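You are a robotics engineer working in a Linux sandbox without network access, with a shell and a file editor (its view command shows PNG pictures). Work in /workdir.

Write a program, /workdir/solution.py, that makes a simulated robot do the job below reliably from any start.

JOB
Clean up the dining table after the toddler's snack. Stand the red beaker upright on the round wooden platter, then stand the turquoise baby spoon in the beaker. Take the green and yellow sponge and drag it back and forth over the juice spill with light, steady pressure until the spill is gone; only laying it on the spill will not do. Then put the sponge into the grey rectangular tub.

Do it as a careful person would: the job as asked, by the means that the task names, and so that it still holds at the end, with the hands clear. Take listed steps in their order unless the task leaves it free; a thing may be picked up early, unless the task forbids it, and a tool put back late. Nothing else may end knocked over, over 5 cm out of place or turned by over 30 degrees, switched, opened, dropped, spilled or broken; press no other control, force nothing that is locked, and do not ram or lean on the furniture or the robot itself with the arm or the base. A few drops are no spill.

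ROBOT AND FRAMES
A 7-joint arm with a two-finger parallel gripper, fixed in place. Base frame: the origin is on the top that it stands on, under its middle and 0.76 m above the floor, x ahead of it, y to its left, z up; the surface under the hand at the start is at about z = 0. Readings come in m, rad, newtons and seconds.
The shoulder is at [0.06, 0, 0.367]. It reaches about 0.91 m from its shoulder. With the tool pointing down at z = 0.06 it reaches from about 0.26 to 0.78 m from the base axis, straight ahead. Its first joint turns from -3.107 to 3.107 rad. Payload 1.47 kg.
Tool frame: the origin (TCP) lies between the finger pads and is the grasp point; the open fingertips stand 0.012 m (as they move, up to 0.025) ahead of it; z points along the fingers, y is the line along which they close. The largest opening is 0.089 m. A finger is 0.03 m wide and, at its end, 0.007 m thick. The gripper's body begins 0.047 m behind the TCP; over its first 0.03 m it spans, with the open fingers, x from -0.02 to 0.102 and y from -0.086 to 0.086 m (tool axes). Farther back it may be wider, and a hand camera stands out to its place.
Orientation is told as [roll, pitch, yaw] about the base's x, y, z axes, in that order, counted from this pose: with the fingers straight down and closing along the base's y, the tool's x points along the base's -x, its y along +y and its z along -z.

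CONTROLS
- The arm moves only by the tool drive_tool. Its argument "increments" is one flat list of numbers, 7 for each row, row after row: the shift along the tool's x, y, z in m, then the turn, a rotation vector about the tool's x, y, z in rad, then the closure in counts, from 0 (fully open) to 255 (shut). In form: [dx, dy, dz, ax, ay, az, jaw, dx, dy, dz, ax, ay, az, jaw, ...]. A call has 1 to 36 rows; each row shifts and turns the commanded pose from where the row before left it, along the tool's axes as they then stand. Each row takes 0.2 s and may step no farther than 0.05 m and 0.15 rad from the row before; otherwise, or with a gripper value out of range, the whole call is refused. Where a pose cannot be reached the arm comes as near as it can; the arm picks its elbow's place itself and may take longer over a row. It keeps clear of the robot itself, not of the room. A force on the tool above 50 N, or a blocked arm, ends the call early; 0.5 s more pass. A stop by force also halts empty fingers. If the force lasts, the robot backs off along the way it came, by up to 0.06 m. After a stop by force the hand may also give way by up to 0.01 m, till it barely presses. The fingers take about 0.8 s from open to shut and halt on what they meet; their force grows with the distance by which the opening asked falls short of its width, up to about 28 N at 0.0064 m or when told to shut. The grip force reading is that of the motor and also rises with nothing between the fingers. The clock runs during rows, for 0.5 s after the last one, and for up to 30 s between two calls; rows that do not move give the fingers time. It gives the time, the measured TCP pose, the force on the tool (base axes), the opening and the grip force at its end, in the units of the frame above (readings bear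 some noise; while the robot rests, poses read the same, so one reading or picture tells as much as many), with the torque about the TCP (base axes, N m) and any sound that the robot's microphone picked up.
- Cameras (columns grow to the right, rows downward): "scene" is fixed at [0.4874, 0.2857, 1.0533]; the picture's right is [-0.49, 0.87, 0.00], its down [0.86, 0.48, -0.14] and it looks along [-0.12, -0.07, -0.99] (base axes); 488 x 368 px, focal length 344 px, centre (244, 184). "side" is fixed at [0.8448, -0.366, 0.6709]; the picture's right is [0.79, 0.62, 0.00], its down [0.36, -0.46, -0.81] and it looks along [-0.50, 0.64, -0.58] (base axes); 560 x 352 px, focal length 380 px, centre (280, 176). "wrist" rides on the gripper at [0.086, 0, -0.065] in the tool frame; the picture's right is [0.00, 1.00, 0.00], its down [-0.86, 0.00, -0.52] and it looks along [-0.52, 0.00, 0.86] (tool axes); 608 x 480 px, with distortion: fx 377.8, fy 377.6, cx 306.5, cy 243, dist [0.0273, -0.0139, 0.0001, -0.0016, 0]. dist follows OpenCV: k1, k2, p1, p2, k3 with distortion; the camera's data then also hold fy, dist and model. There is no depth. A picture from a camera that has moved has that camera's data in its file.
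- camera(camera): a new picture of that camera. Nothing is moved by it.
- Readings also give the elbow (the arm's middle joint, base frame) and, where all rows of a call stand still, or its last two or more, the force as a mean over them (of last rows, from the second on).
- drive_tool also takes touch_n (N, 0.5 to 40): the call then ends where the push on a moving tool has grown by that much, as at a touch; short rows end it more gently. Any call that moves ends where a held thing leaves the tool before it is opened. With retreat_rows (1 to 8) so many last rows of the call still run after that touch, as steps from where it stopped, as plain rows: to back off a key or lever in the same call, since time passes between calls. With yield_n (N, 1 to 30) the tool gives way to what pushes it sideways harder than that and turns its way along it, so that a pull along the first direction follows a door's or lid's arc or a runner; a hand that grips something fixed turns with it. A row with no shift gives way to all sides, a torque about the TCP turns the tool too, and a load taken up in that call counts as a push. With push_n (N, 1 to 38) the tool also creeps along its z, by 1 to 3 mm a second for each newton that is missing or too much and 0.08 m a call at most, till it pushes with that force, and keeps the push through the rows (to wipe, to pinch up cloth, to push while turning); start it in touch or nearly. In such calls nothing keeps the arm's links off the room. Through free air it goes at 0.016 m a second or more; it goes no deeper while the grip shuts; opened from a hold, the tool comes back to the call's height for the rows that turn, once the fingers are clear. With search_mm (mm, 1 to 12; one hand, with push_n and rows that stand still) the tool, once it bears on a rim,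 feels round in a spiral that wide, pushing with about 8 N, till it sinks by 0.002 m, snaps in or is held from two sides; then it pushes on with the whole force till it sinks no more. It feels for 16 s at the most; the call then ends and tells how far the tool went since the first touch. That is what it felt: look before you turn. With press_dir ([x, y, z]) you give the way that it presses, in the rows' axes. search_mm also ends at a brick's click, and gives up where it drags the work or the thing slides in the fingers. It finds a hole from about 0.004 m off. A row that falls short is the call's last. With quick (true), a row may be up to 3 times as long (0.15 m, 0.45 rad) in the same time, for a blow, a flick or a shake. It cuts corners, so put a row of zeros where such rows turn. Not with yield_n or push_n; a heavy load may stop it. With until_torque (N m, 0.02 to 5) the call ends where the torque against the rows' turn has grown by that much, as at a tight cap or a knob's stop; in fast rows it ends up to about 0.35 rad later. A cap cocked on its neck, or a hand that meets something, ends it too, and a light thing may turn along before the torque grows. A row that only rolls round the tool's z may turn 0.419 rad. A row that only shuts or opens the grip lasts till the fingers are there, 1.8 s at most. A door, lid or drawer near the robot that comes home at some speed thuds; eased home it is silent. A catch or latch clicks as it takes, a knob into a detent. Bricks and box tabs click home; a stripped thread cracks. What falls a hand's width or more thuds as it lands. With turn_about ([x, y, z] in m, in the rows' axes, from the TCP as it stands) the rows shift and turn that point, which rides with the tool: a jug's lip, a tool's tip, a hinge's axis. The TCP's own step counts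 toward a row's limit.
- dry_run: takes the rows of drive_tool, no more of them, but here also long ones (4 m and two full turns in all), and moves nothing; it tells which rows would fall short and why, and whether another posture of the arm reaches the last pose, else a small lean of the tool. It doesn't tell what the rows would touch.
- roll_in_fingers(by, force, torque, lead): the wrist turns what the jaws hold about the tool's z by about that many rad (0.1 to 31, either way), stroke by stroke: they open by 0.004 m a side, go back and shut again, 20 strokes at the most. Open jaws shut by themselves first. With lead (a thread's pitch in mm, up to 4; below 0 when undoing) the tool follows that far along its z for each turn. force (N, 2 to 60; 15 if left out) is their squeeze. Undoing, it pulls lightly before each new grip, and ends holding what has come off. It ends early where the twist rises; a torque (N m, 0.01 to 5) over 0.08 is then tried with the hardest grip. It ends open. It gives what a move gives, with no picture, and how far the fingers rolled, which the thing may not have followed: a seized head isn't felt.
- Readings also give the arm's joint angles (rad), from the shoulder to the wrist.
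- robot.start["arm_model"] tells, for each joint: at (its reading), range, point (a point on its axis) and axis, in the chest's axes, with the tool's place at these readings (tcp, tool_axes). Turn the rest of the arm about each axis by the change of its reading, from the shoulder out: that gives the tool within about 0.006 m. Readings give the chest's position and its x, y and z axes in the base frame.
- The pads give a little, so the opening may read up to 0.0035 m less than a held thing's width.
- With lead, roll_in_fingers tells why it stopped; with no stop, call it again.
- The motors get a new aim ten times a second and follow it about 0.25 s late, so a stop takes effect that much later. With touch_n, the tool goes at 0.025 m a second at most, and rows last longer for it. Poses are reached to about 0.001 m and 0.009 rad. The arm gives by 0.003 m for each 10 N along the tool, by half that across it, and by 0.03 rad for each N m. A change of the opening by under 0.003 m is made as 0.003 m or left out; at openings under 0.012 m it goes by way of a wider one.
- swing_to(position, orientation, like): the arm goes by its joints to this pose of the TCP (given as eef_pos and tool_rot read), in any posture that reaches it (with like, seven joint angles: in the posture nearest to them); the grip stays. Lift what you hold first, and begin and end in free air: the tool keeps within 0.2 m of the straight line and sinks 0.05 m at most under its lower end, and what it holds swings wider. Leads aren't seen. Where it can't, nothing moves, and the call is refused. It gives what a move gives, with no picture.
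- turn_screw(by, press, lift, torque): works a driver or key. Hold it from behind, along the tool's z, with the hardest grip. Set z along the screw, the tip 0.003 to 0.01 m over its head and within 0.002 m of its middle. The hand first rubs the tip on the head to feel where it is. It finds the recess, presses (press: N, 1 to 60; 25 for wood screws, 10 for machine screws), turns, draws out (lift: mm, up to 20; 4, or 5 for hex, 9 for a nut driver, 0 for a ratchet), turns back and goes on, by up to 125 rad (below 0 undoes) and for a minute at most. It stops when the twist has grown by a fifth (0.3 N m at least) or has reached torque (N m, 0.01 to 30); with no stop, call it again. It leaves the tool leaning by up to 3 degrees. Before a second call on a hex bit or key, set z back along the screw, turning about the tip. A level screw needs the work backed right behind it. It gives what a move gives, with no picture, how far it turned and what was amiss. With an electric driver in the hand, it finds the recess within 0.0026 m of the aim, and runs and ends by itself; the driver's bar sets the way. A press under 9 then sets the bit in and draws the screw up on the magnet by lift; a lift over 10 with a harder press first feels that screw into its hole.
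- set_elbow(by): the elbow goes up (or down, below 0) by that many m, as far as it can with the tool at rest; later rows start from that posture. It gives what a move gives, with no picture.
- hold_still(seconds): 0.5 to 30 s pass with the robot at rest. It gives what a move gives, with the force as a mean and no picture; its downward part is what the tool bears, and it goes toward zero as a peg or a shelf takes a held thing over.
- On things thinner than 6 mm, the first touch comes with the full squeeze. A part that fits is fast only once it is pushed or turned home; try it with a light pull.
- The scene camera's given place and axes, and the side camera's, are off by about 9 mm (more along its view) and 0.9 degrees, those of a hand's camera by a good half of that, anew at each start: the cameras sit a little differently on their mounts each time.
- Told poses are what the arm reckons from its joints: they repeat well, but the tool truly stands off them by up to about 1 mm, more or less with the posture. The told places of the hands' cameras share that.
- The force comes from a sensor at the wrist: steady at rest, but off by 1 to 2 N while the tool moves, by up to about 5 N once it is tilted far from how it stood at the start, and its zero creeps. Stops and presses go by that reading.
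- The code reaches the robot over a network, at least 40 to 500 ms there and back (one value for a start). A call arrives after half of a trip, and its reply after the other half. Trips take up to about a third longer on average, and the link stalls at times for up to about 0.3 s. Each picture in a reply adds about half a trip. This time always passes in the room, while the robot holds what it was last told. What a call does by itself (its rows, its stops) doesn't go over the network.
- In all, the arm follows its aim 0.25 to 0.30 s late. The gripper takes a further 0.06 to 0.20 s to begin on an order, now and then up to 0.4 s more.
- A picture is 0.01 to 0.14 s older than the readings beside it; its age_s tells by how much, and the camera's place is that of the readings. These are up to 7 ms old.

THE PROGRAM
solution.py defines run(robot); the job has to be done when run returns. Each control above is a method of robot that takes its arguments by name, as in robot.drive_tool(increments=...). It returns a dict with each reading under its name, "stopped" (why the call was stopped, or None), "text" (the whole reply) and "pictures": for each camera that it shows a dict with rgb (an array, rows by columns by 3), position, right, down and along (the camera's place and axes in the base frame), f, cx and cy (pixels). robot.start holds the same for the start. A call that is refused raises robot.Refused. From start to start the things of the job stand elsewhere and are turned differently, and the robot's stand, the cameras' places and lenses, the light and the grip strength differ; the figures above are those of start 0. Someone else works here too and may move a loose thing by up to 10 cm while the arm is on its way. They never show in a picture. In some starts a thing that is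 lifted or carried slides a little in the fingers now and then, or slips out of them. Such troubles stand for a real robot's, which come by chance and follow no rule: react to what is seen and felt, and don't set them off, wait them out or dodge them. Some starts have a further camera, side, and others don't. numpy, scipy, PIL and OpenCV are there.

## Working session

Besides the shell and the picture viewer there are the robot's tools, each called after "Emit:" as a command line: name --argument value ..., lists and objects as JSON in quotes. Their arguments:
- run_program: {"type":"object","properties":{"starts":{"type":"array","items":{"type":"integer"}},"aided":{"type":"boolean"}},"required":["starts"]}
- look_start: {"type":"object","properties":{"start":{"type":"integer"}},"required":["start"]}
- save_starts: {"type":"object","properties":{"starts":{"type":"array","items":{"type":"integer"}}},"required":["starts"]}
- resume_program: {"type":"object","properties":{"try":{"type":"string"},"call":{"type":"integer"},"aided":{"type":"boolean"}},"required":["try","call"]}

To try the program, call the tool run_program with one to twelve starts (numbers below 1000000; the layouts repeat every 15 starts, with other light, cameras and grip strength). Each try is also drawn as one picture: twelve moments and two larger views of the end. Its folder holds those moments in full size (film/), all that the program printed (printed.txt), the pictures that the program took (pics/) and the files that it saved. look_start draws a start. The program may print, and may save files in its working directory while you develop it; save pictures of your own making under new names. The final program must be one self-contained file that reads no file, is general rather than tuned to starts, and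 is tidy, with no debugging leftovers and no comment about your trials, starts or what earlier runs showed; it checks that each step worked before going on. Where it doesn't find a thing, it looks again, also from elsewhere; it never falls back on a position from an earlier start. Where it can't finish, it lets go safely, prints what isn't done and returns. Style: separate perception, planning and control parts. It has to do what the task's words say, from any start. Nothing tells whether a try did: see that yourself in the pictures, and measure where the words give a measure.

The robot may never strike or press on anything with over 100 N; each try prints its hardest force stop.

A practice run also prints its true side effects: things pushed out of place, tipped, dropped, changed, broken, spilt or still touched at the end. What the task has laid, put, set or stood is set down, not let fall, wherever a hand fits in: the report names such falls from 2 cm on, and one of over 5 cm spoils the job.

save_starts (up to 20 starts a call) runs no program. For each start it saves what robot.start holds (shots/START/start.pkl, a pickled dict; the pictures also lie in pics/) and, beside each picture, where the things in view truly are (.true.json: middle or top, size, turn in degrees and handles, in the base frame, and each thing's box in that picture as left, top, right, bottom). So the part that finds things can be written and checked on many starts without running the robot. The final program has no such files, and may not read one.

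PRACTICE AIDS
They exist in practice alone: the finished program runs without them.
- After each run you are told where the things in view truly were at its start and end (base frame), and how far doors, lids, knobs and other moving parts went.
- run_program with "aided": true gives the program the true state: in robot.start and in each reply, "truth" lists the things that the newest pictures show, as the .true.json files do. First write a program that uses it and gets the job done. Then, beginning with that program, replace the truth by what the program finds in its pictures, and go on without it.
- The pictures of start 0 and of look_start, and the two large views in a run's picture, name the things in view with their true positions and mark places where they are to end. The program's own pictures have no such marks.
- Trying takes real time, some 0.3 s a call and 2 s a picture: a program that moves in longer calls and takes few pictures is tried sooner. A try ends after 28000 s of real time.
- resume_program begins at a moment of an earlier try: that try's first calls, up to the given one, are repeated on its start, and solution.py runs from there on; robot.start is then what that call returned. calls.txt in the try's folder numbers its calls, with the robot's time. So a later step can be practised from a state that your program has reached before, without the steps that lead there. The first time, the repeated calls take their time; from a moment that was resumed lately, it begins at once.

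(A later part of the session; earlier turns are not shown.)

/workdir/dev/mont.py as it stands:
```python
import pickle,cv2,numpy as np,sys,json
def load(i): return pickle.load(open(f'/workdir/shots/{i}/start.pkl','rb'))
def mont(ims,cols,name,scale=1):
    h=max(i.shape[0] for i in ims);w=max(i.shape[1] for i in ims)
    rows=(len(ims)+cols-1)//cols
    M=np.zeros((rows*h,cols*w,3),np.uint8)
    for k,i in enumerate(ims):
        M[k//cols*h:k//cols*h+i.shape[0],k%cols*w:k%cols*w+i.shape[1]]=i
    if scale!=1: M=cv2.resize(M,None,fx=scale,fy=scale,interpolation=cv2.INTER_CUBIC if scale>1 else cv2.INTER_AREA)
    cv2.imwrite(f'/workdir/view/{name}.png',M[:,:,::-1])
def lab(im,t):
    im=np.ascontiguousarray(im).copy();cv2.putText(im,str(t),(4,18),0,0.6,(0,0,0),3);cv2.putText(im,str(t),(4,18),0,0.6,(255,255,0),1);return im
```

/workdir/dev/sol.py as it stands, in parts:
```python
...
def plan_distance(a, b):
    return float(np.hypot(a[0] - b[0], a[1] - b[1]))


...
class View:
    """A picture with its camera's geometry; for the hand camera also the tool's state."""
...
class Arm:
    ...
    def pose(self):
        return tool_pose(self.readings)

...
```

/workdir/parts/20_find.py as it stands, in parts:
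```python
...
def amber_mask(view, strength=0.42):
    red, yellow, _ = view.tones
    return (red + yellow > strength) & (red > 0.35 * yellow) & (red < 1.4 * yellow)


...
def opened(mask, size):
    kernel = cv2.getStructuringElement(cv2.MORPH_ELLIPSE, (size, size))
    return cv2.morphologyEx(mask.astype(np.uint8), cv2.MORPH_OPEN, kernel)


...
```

Emit:
run_program --starts '[132,133,134,135,136,137,138,139,140,141,142,143]'

```text
start 132: the program ran to its end; ended at 255 s after 155 calls; force stops 0; side effects: none; picture: runs/020_start132/film.png
truly, at the start (base frame, m): red beaker middle [0.256, 0.351, 0.043], turned 128.0 degrees; wooden platter middle [0.503, 0.037, 0.01], turned 128.0 degrees; baby spoon middle [0.38, 0.436, 0.003], turned 128.0 degrees; sponge middle [0.238, 0.102, 0.016]; sink caddy middle [0.569, 0.47, 0.045], turned 128.0 degrees
truly, at the end (base frame, m): red beaker middle [0.504, 0.035, 0.048], turned 80.0 degrees; wooden platter middle [0.503, 0.037, 0.01], turned 128.0 degrees; baby spoon middle [0.5, 0.019, 0.073], turned 74.0 degrees; sponge middle [0.585, 0.448, 0.02]; sink caddy middle [0.569, 0.47, 0.045], turned 128.0 degrees
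stand beaker on platter: the beaker slipped out of the fingers
The job is done.

start 133: the program ran to its end; ended at 222 s after 140 calls; force stops 0; side effects: none; picture: runs/020_start133/film.png
truly, at the start (base frame, m): red beaker middle [0.193, 0.421, 0.043], turned 137.0 degrees; wooden platter middle [0.484, 0.146, 0.01], turned 137.0 degrees; baby spoon middle [0.303, 0.523, 0.003], turned 137.0 degrees; sponge middle [0.212, 0.231, 0.016]; sink caddy middle [0.486, 0.585, 0.045], turned 137.0 degrees; striped baby top middle [0.027, 0.827, 0.191], its own corners [[0.075, 0.944, 0.028], [-0.089, 0.777, 0.041], [0.028, 0.788, 0.225], [0.043, 0.79, 0.23]], 40% lying open
truly, at the end (base frame, m): red beaker middle [0.484, 0.146, 0.048], turned 89.0 degrees; wooden platter middle [0.484, 0.146, 0.01], turned 137.0 degrees; baby spoon middle [0.484, 0.13, 0.073], turned 90.0 degrees; sponge middle [0.511, 0.572, 0.02]; sink caddy middle [0.486, 0.585, 0.045], turned 137.0 degrees
The job is done.

start 134: the program ran to its end; ended at 252 s after 148 calls; force stops 0; side effects: none; picture: runs/020_start134/film.png
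truly, at the start (base frame, m): red beaker middle [0.495, -0.283, 0.043], turned 6.0 degrees; wooden platter middle [0.097, -0.324, 0.01], turned 6.0 degrees; baby spoon middle [0.501, -0.433, 0.003], turned 6.0 degrees; sponge middle [0.345, -0.04, 0.016]; sink caddy middle [0.428, -0.612, 0.045], turned 6.0 degrees; bunch of bananas middle [0.195, -0.82, 0.24], turned 2.0 degrees; wire fruit stand middle [0.179, -0.783, 0.216], turned 58.0 degrees; used kitchen roll middle [0.207, -0.849, 0.249], turned -158.0 degrees; avocado middle [0.18, -0.797, 0.049], turned 113.0 degrees
truly, at the end (base frame, m): red beaker middle [0.096, -0.323, 0.048], turned -50.0 degrees; wooden platter middle [0.097, -0.324, 0.01], turned 6.0 degrees; baby spoon middle [0.082, -0.316, 0.073], turned -28.0 degrees; sponge middle [0.403, -0.618, 0.02]; sink caddy middle [0.428, -0.612, 0.045], turned 6.0 degrees
The job is done.

start 135: the program ran to its end; ended at 260 s after 156 calls; force stops 0; side effects: none; picture: runs/020_start135/film.png
truly, at the start (base frame, m): red beaker middle [0.234, 0.365, 0.043], turned 134.0 degrees; wooden platter middle [0.51, 0.075, 0.01], turned 134.0 degrees; baby spoon middle [0.35, 0.461, 0.003], turned 134.0 degrees; sponge middle [0.192, 0.194, 0.016]; sink caddy middle [0.535, 0.513, 0.045], turned 134.0 degrees
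truly, at the end (base frame, m): red beaker middle [0.51, 0.073, 0.048], turned 84.0 degrees; wooden platter middle [0.51, 0.075, 0.01], turned 134.0 degrees; baby spoon middle [0.512, 0.057, 0.073], turned 93.0 degrees; sponge middle [0.549, 0.487, 0.02]; sink caddy middle [0.535, 0.513, 0.045], turned 134.0 degrees
The job is done.

start 136: the program ran to its end; ended at 252 s after 136 calls; force stops 0; side effects: none; picture: runs/020_start136/film.png
truly, at the start (base frame, m): red beaker middle [0.133, 0.361, 0.043], turned 137.0 degrees; wooden platter middle [0.427, 0.09, 0.01], turned 137.0 degrees; baby spoon middle [0.242, 0.465, 0.003], turned 137.0 degrees; sponge middle [0.233, 0.198, 0.016]; sink caddy middle [0.424, 0.529, 0.045], turned 137.0 degrees; bunch of bananas middle [0.735, 0.492, 0.24], turned 134.0 degrees; wire fruit stand middle [0.717, 0.455, 0.216], turned -171.0 degrees; used kitchen roll middle [0.748, 0.52, 0.249], turned -27.0 degrees
truly, at the end (base frame, m): red beaker middle [0.427, 0.088, 0.048], turned 69.0 degrees; wooden platter middle [0.427, 0.09, 0.01], turned 137.0 degrees; baby spoon middle [0.429, 0.073, 0.073], turned 94.0 degrees; sponge middle [0.444, 0.51, 0.02]; sink caddy middle [0.424, 0.529, 0.045], turned 137.0 degrees; bunch of bananas middle [0.735, 0.492, 0.24], turned 134.0 degrees; wire fruit stand middle [0.717, 0.455, 0.216], turned -171.0 degrees
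The job is done.

start 137: the program ran to its end; ended at 242 s after 144 calls; force stops 0; side effects: none; picture: runs/020_start137/film.png
truly, at the start (base frame, m): red beaker middle [0.467, 0.394, 0.043], turned 86.0 degrees; wooden platter middle [0.439, -0.005, 0.01], turned 86.0 degrees; baby spoon middle [0.616, 0.374, 0.003], turned 86.0 degrees; sponge middle [0.263, 0.278, 0.016]; sink caddy middle [0.779, 0.273, 0.045], turned 86.0 degrees
truly, at the end (base frame, m): red beaker middle [0.438, -0.007, 0.048], turned 45.0 degrees; wooden platter middle [0.439, -0.005, 0.01], turned 86.0 degrees; baby spoon middle [0.429, -0.02, 0.073], turned 61.0 degrees; sponge middle [0.778, 0.245, 0.02]; sink caddy middle [0.779, 0.273, 0.045], turned 86.0 degrees
The job is done.

start 138: the program ran to its end; ended at 251 s after 138 calls; force stops 0; side effects: none; picture: runs/020_start138/film.png
truly, at the start (base frame, m): red beaker middle [0.473, -0.316, 0.043], turned 7.0 degrees; wooden platter middle [0.076, -0.365, 0.01], turned 7.0 degrees; baby spoon middle [0.481, -0.467, 0.003], turned 7.0 degrees; sponge middle [0.344, -0.084, 0.016]; sink caddy middle [0.412, -0.646, 0.045], turned 7.0 degrees
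truly, at the end (base frame, m): red beaker middle [0.074, -0.364, 0.048], turned -36.0 degrees; wooden platter middle [0.076, -0.365, 0.01], turned 7.0 degrees; baby spoon middle [0.059, -0.357, 0.073], turned -28.0 degrees; sponge middle [0.39, -0.652, 0.02]; sink caddy middle [0.412, -0.646, 0.045], turned 7.0 degrees
The job is done.

start 139: the program ran to its end; ended at 291 s after 141 calls; force stops 0; side effects: none; picture: runs/020_start139/film.png
truly, at the start (base frame, m): red beaker middle [0.589, -0.042, 0.043], turned 49.0 degrees; wooden platter middle [0.327, -0.344, 0.01], turned 49.0 degrees; baby spoon middle [0.696, -0.148, 0.003], turned 49.0 degrees; sponge middle [0.357, 0.047, 0.016]; sink caddy middle [0.765, -0.327, 0.045], turned 49.0 degrees
truly, at the end (base frame, m): red beaker middle [0.326, -0.344, 0.048], turned 2.0 degrees; wooden platter middle [0.327, -0.344, 0.01], turned 49.0 degrees; baby spoon middle [0.31, -0.347, 0.073], turned 15.0 degrees; sponge middle [0.751, -0.348, 0.02]; sink caddy middle [0.765, -0.327, 0.045], turned 49.0 degrees
The job is done.

start 140: the program ran to its end; ended at 259 s after 140 calls; force stops 0; side effects: none; picture: runs/020_start140/film.png
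truly, at the start (base frame, m): red beaker middle [0.165, 0.402, 0.043], turned 138.0 degrees; wooden platter middle [0.464, 0.137, 0.01], turned 138.0 degrees; baby spoon middle [0.272, 0.508, 0.003], turned 138.0 degrees; sponge middle [0.201, 0.169, 0.016]; sink caddy middle [0.452, 0.575, 0.045], turned 138.0 degrees
truly, at the end (base frame, m): red beaker middle [0.464, 0.134, 0.048], turned 74.0 degrees; wooden platter middle [0.464, 0.137, 0.01], turned 138.0 degrees; baby spoon middle [0.463, 0.118, 0.073], turned 91.0 degrees; sponge middle [0.469, 0.552, 0.02]; sink caddy middle [0.452, 0.575, 0.045], turned 138.0 degrees
The job is done.

start 141: the program ran to its end; ended at 251 s after 143 calls; force stops 0; side effects: none; picture: runs/020_start141/film.png
truly, at the start (base frame, m): red beaker middle [0.354, 0.011, 0.043], turned 90.0 degrees; wooden platter middle [0.353, -0.389, 0.01], turned 90.0 degrees; baby spoon middle [0.504, 0.001, 0.003], turned 90.0 degrees; sponge middle [0.158, -0.136, 0.016]; sink caddy middle [0.673, -0.089, 0.045], turned 90.0 degrees; striped baby top middle [0.536, 0.41, 0.191], its own corners [[0.654, 0.456, 0.028], [0.42, 0.461, 0.041], [0.509, 0.383, 0.225], [0.52, 0.374, 0.23]], 40% lying open
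truly, at the end (base frame, m): red beaker middle [0.352, -0.387, 0.048], turned 39.0 degrees; wooden platter middle [0.353, -0.389, 0.01], turned 90.0 degrees; baby spoon middle [0.342, -0.4, 0.073], turned 47.0 degrees; sponge middle [0.675, -0.118, 0.02]; sink caddy middle [0.673, -0.09, 0.045], turned 90.0 degrees; bunch of bananas middle [0.856, -0.344, 0.24], turned 86.0 degrees
The job is done.

start 142: the program ran to its end; ended at 246 s after 160 calls; force stops 0; side effects: none; picture: runs/020_start142/film.png
truly, at the start (base frame, m): red beaker middle [0.468, -0.386, 0.043], turned 6.0 degrees; wooden platter middle [0.071, -0.426, 0.01], turned 6.0 degrees; baby spoon middle [0.474, -0.536, 0.003], turned 6.0 degrees; sponge middle [0.3, -0.143, 0.016]; sink caddy middle [0.401, -0.715, 0.045], turned 6.0 degrees
truly, at the end (base frame, m): red beaker middle [0.068, -0.426, 0.048], turned -44.0 degrees; wooden platter middle [0.071, -0.426, 0.01], turned 6.0 degrees; baby spoon middle [0.055, -0.417, 0.074], turned -30.0 degrees; sponge middle [0.38, -0.724, 0.02]; sink caddy middle [0.401, -0.715, 0.045], turned 6.0 degrees
The job is done.

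start 143: the program ran to its end; ended at 237 s after 136 calls; force stops 0; side effects: none; picture: runs/020_start143/film.png
truly, at the start (base frame, m): red beaker middle [0.342, 0.464, 0.043], turned 92.0 degrees; wooden platter middle [0.355, 0.064, 0.01], turned 92.0 degrees; baby spoon middle [0.492, 0.459, 0.003], turned 92.0 degrees; sponge middle [0.148, 0.403, 0.016]; sink caddy middle [0.665, 0.374, 0.045], turned 92.0 degrees
truly, at the end (base frame, m): red beaker middle [0.353, 0.063, 0.048], turned 47.0 degrees; wooden platter middle [0.355, 0.064, 0.01], turned 92.0 degrees; baby spoon middle [0.344, 0.05, 0.073], turned 57.0 degrees; sponge middle [0.67, 0.348, 0.02]; sink caddy middle [0.665, 0.374, 0.045], turned 92.0 degrees
The job is done.
```

```bash
cd /workdir; cp solution.py dev/solution_020.py; cd dev; cat ends.py p.py; python ends.py 020 0.85; ls ../runs/020_start133/pics | tr '\n' ' '; ls ../runs/020_start133/film; grep -c camera ../runs/020_*/calls.txt; grep -n push_n ../runs/020_start133/calls.txt | cut -c1-200
```

```text
# ends.py RUN : last film frame of each try
from mont import *
import glob
ims=[]
for d in sorted(glob.glob(f'/workdir/runs/{sys.argv[1]}_start*')):
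    f=sorted(x for x in glob.glob(d+'/film/*') if 'wrist' not in x and 'end' not in x)[-1]
    ims.append(lab(cv2.imread(f)[:,:,::-1],d.split('start')[1]))
print(f,ims[0].shape); mont(ims,4,'a',float(sys.argv[2]))
# p.py cols scale run n n n : montage of a try's own pictures
from mont import *
r=sys.argv[3].replace('.','_start')
mont([lab(cv2.imread(f'/workdir/runs/{r}/pics/{int(n):03d}_wrist.png')[:,:,::-1],n) for n in sys.argv[4:]],int(sys.argv[1]),'a',float(sys.argv[2]))
/workdir/runs/020_start143/film/11_237s.png (400, 640, 3)
000_scene.json 000_scene.png 000_side.json 000_side.png 000_wrist.json 000_wrist.png 006_wrist.json 006_wrist.png 010_wrist.json 010_wrist.png 013_wrist.json 013_wrist.png 017_wrist.json 017_wrist.png 020_wrist.json 020_wrist.png 024_wrist.json 024_wrist.png 028_wrist.json 028_wrist.png 032_wrist.json 032_wrist.png 034_wrist.json 034_wrist.png 036_wrist.json 036_wrist.png 042_wrist.json 042_wrist.png 050_wrist.json 050_wrist.png 056_wrist.json 056_wrist.png 060_wrist.json 060_wrist.png 065_wrist.json 065_wrist.png 068_wrist.json 068_wrist.png 072_wrist.json 072_wrist.png 078_wrist.json 078_wrist.png 082_wrist.json 082_wrist.png 089_wrist.json 089_wrist.png 095_wrist.json 095_wrist.png 099_wrist.json 099_wrist.png 102_wrist.json 102_wrist.png 106_wrist.json 106_wrist.png 108_wrist.json 108_wrist.png 110_wrist.json 110_wrist.png 115_wrist.json 115_wrist.png 122_wrist.json 122_wrist.png 132_wrist.json 132_wrist.png 138_wrist.json 138_wrist.png 141_wrist.json 141_wrist.png 144_wrist.json 144_wrist.png 147_wrist.json 147_wrist.png 149_wrist.json 149_wrist.png 153_wrist.json 153_wrist.png 156_wrist.json 156_wrist.png 162_wrist.json 162_wrist.png 166_wrist.json 166_wrist.png 00_0s.png
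01_20s.png
02_33s.png
03_50s.png
04_69s.png
05_80s.png
06_99s.png
07_111s.png
08_138s.png
09_172s.png
10_193s.png
11_222s.png
../runs/020_start132/calls.txt:43
../runs/020_start133/calls.txt:38
../runs/020_start134/calls.txt:39
../runs/020_start135/calls.txt:43
../runs/020_start136/calls.txt:38
../runs/020_start137/calls.txt:39
../runs/020_start138/calls.txt:38
../runs/020_start139/calls.txt:39
../runs/020_start140/calls.txt:38
../runs/020_start141/calls.txt:39
../runs/020_start142/calls.txt:39
../runs/020_start143/calls.txt:38
```

View /workdir/view/a.png

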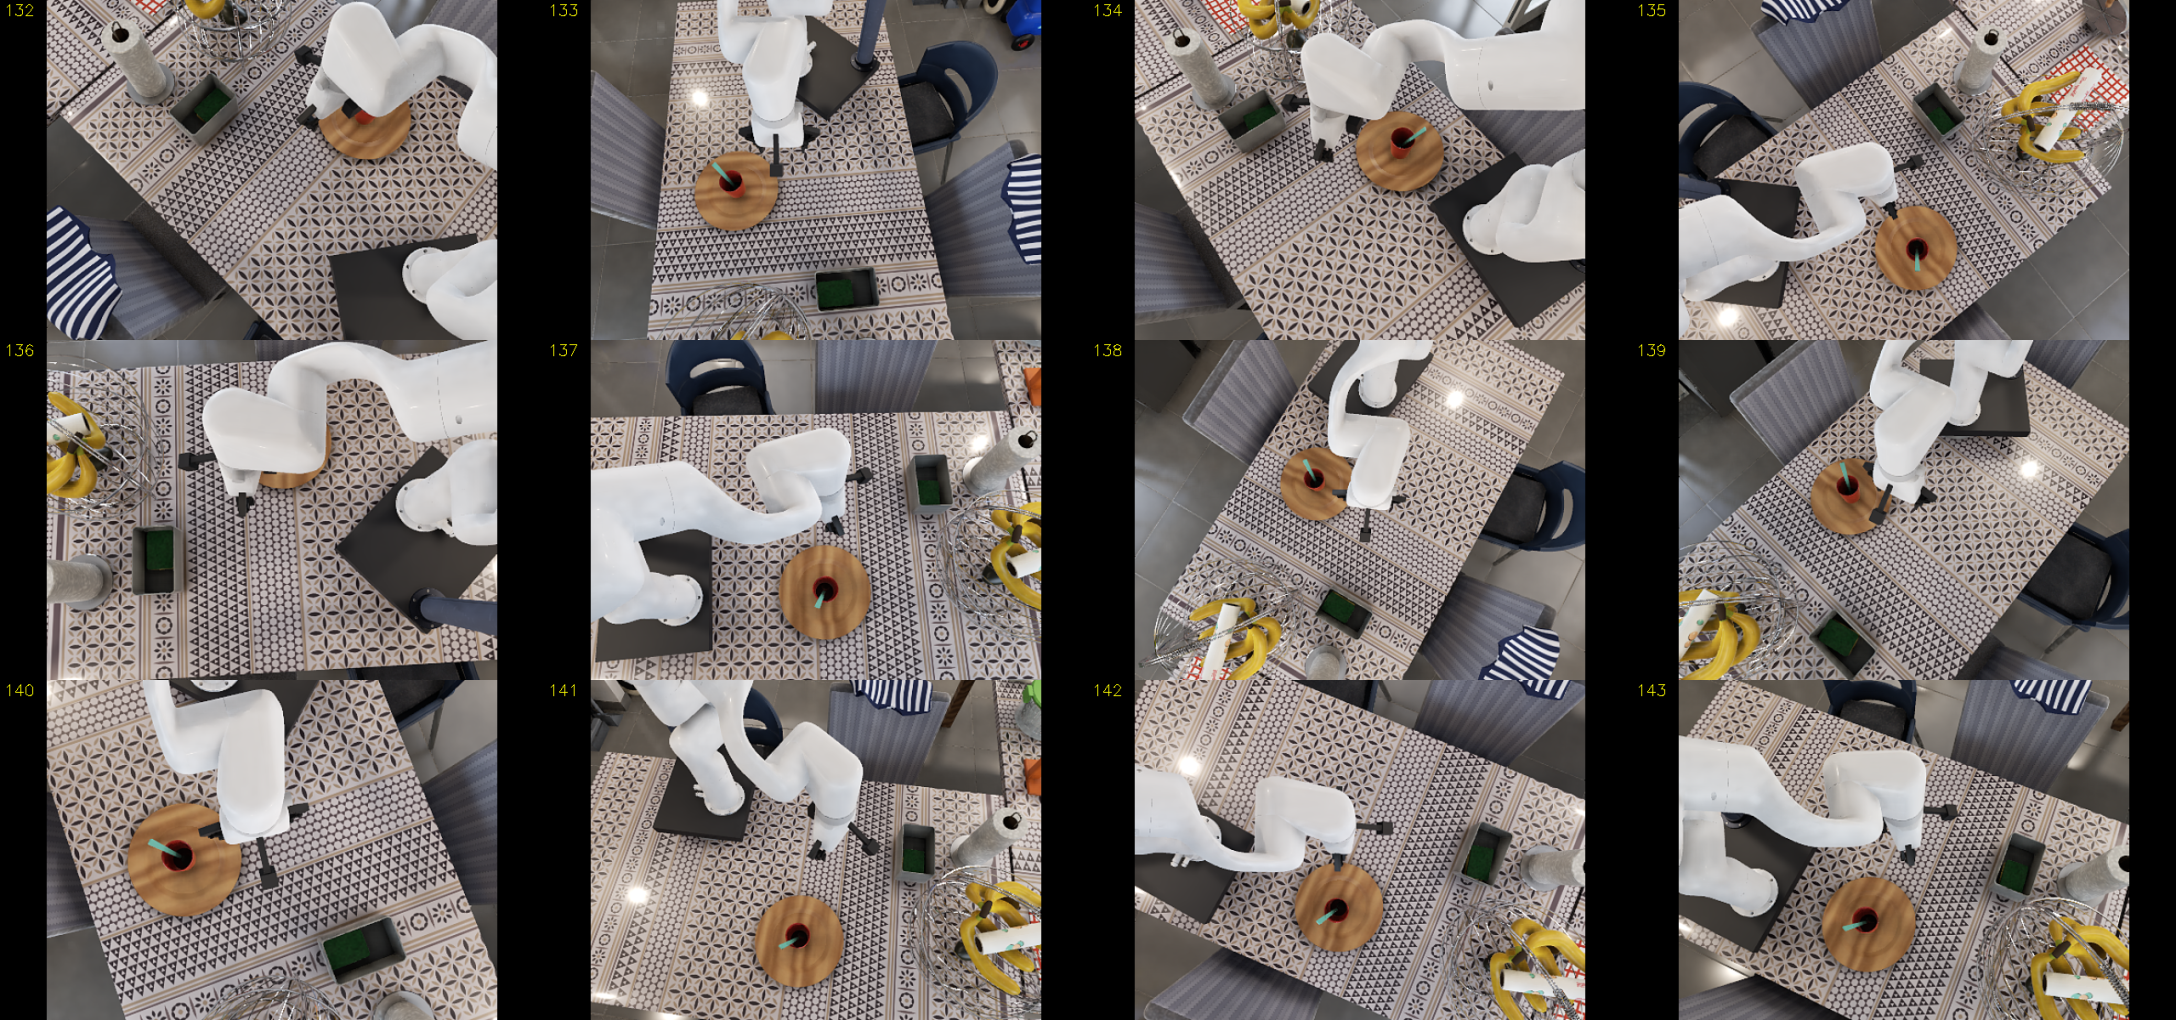

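```bash
cd /workdir/dev; sed -n '120,135p' ../runs/020_start133/calls.txt | cut -c1-140; cat > spillpair.py <<'EOF'
# before/after close-ups of the spill for each try of a run
from common import *
ims=[]
for d in sorted(glob.glob(f'/workdir/runs/{sys.argv[1]}_start*')):
    V=[]
    for f in sorted(glob.glob(d+'/pics/*_wrist.png')):
        j=json.load(open(f[:-3]+'json')); j['rgb']=cv2.imread(f)[:,:,::-1]; v=View(j); v.n=f[-13:-10]; V.append(v)
    def wet(v):
        c=(slice(120,260),slice(230,380)); r,y,l=v.tones
        a=opened(amber_mask(v,0.3),15)>0
        return a[c].mean() if a.mean()<0.12 else 0
    i=max(range(18,len(V)-8),key=lambda i:wet(V[i]))
    k=min(range(i+5,len(V)),key=lambda k:np.linalg.norm(V[k].pose.position-V[i].pose.position)+plan_distance(V[k].aim,V[i].aim))
    s=d.split('start')[1]; print(s,V[i].n,V[k].n,round(1e3*plan_distance(V[k].aim,V[i].aim)))
    ims+=[lab(np.ascontiguousarray(V[m].rgb[20:350,140:470]),f'{s} {t}') for m,t in ((i,'before'),(k,'after'))]
mont(ims,6,'b',0.95)
EOF
python spillpair.py 020
```

```text
120 193.1 s drive_tool
121 193.3 s camera
122 194.9 s drive_tool
123 195.0 s camera
124 197.8 s drive_tool
125 197.9 s dry_run
126 202.4 s drive_tool
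127 202.5 s camera
128 206.7 s drive_tool
129 206.8 s camera
130 208.2 s drive_tool
131 209.8 s drive_tool
132 209.9 s dry_run
133 212.1 s drive_tool
134 213.4 s drive_tool
135 213.5 s camera
132 134 161 141
133 099 132 18
134 096 140 6
135 097 149 21
136 098 132 23
137 078 170 307
138 098 131 21
139 099 139 11
140 098 134 8
141 102 138 22
142 095 153 16
143 093 127 23
```

View /workdir/view/b.png

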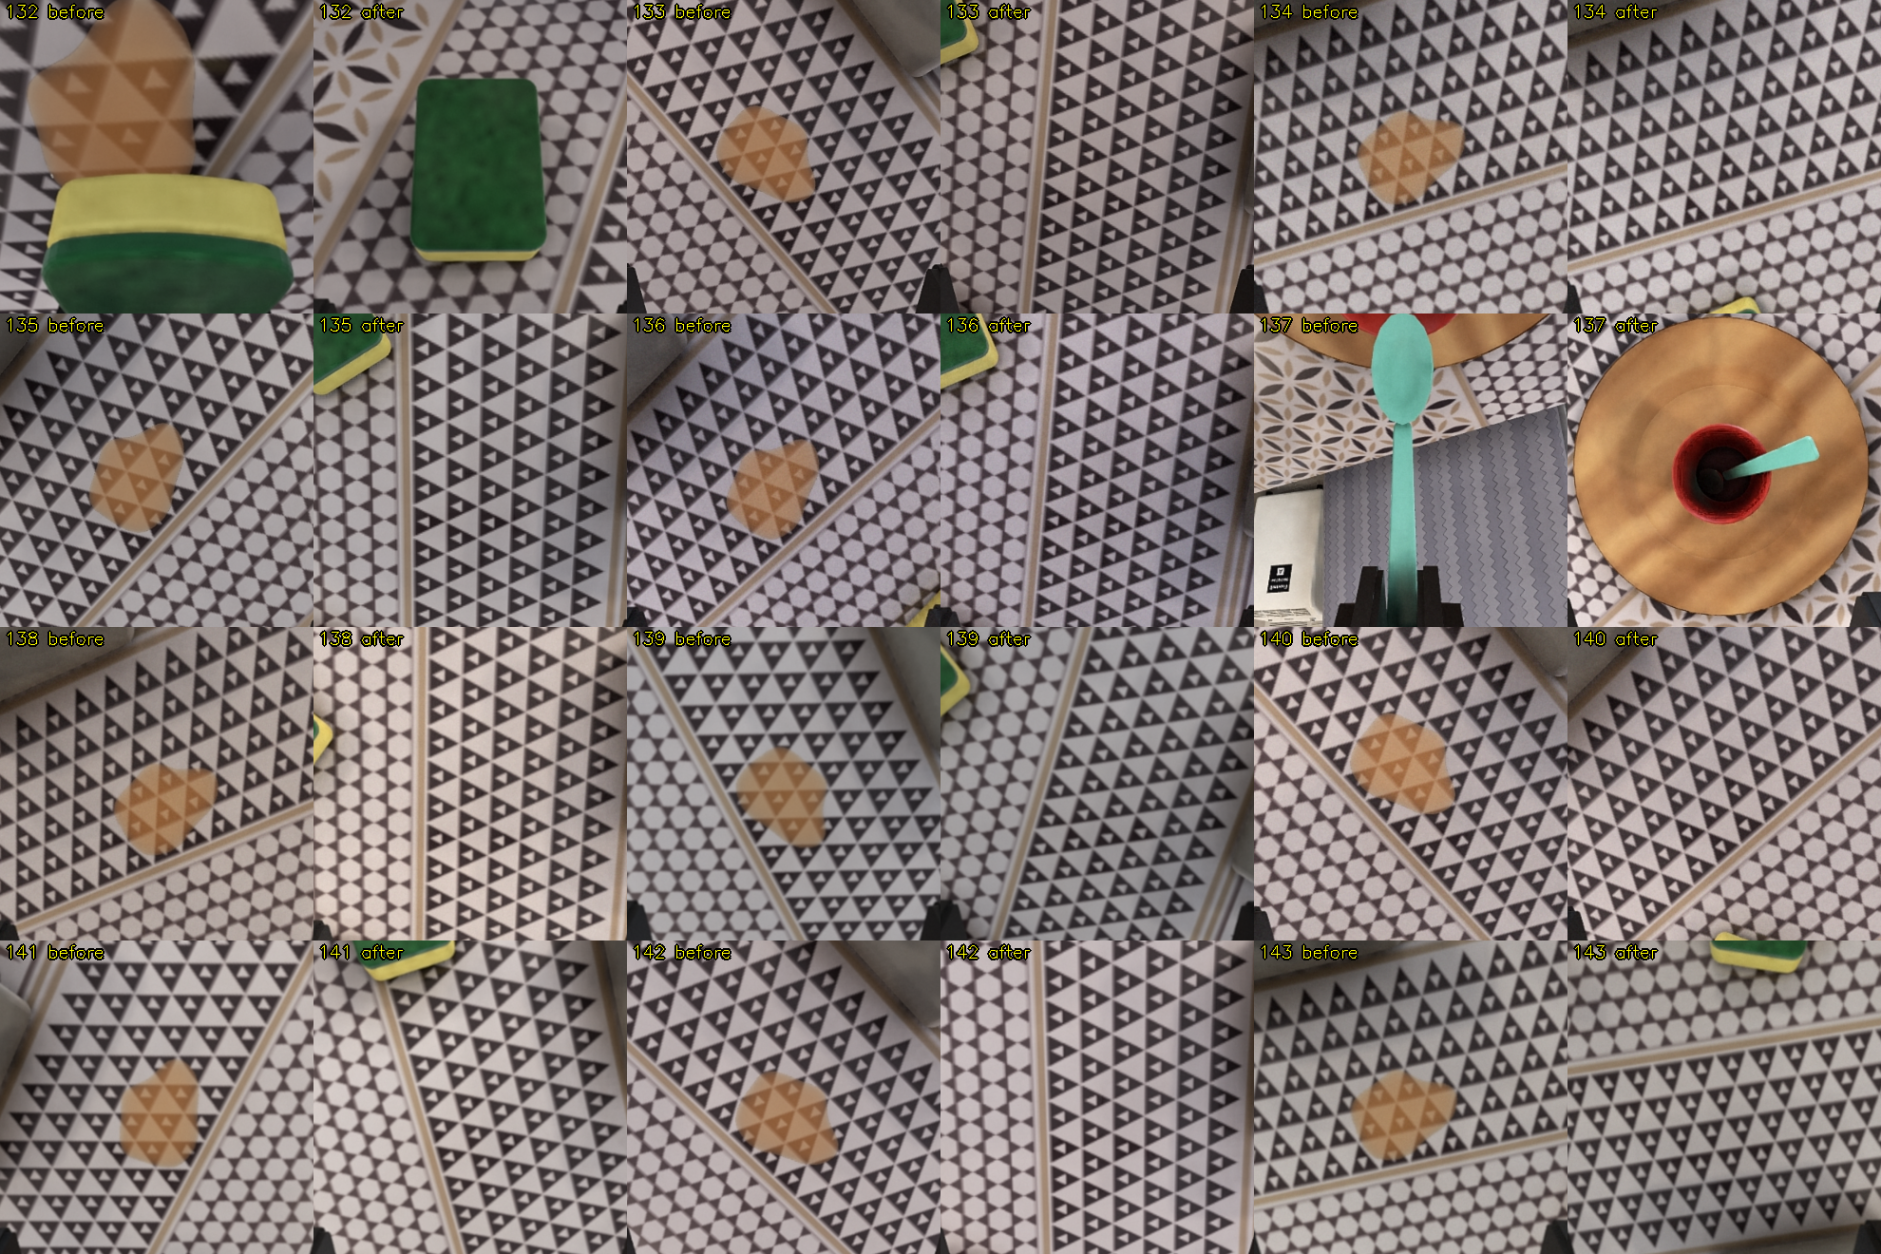

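```bash
cd /workdir/dev; for s in 132 137 135; do ls ../runs/020_start$s/pics | grep wrist.png | cut -c1-3 | tr '\n' ' '; echo; done; cat > q.py <<'EOF'
from mont import *
import glob
ims=[]
for s,idx in ((132,[9,10,11,-16,-9,-1]),(137,[-17,-16,-10,-9,-8,-1]),(135,[-20,-17,-16,-15,-11,-9])):
    F=sorted(glob.glob(f'/workdir/runs/020_start{s}/pics/*_wrist.png'))
    ims+=[lab(cv2.imread(F[i])[:,:,::-1],f'{s} {F[i][-13:-10]}') for i in idx]
mont(ims,6,'c',0.55)
EOF
python q.py; cat ../runs/020_start132/printed.txt; cd ..; cmp solution.py dev/solution_020.py && echo same; python -m pyflakes solution.py 2>&1 | head; grep -n '#' solution.py | grep -v '====' 
```

```text
000 006 010 013 017 020 025 028 032 034 037 047 050 054 056 059 063 073 076 080 084 087 091 097 101 111 114 118 121 125 127 129 134 141 152 155 158 161 164 166 171 173 180 183 
000 006 010 013 017 020 024 028 032 034 036 042 054 057 061 065 068 072 078 082 089 093 096 100 104 106 108 113 120 133 139 143 146 148 150 155 158 160 167 170 
000 007 010 014 018 021 025 029 033 035 038 043 052 055 059 064 066 071 076 080 090 093 097 100 104 106 109 120 124 126 128 133 140 149 152 156 159 161 163 168 171 173 180 184 
stand beaker on platter: the beaker slipped out of the fingers
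The job is done.
same
python3.13: No module named pyflakes
21:# Geometry
27:PLATE_X, PLATE_Y, PLATE_Z = (-0.14, 0.14), (-0.129, 0.216), (0.07, 0.101)  # the robot's base
36:SPILL_RADIUS = 0.1  # with room for what the sponge pushes aside
139:# Perception: cameras
336:# Perception: things
735:# Planning
997:            best_place = 0.05 if skew else 0.0  # askew fingers may ride over the thin handle
1117:# Control
1235:# The job
1250:    # ---- moving ----
1285:    # ---- looking ----
1385:    # ---- handling ----
```

View /workdir/view/c.png

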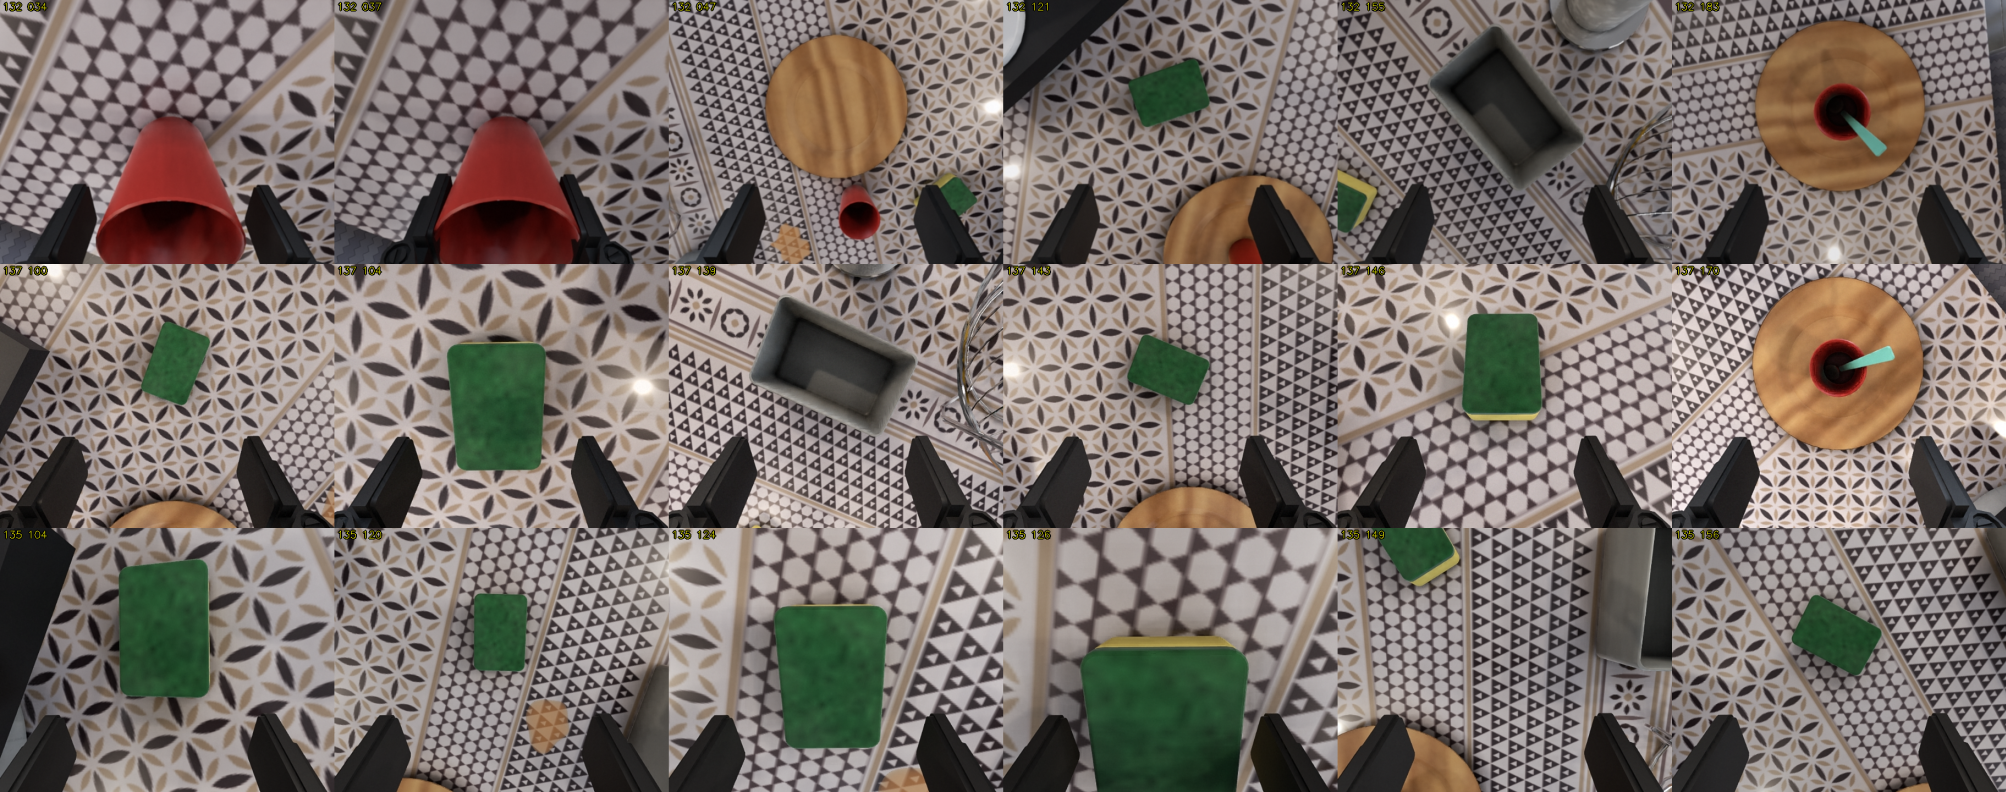

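```bash
cd /workdir/dev; cat > q.py <<'EOF'
from mont import *
mont([lab(cv2.imread(f'/workdir/runs/020_start{s}/pics/{n:03d}_wrist.png')[:,:,::-1],f'{s} {n}') for s,n in ((132,118),(132,152),(137,96),(137,133))],4,'d',0.75)
EOF
python q.py
```

```text
(no output)
```

View /workdir/view/d.png

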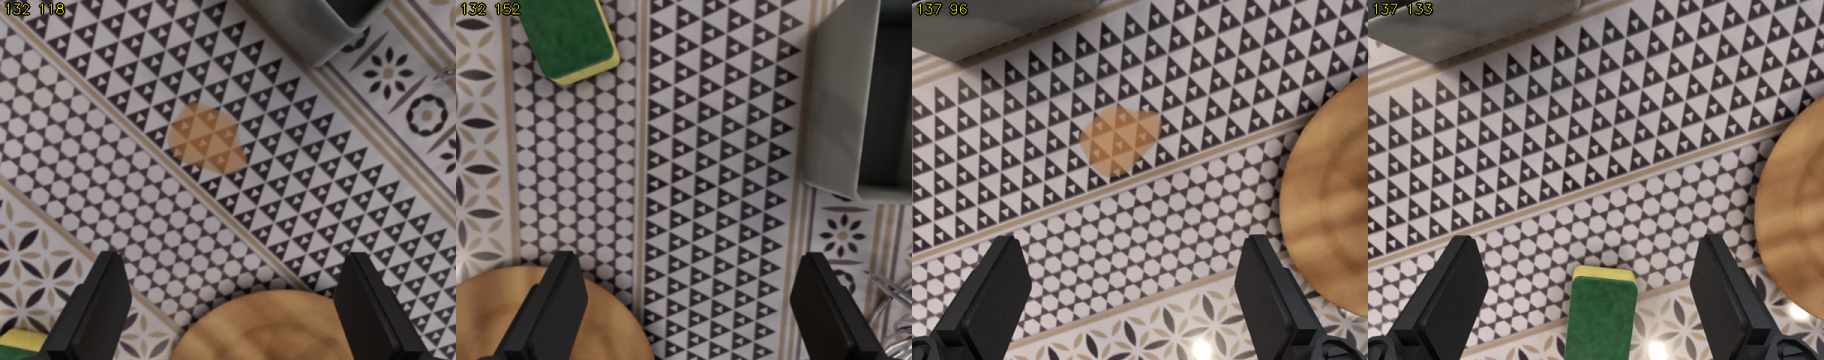

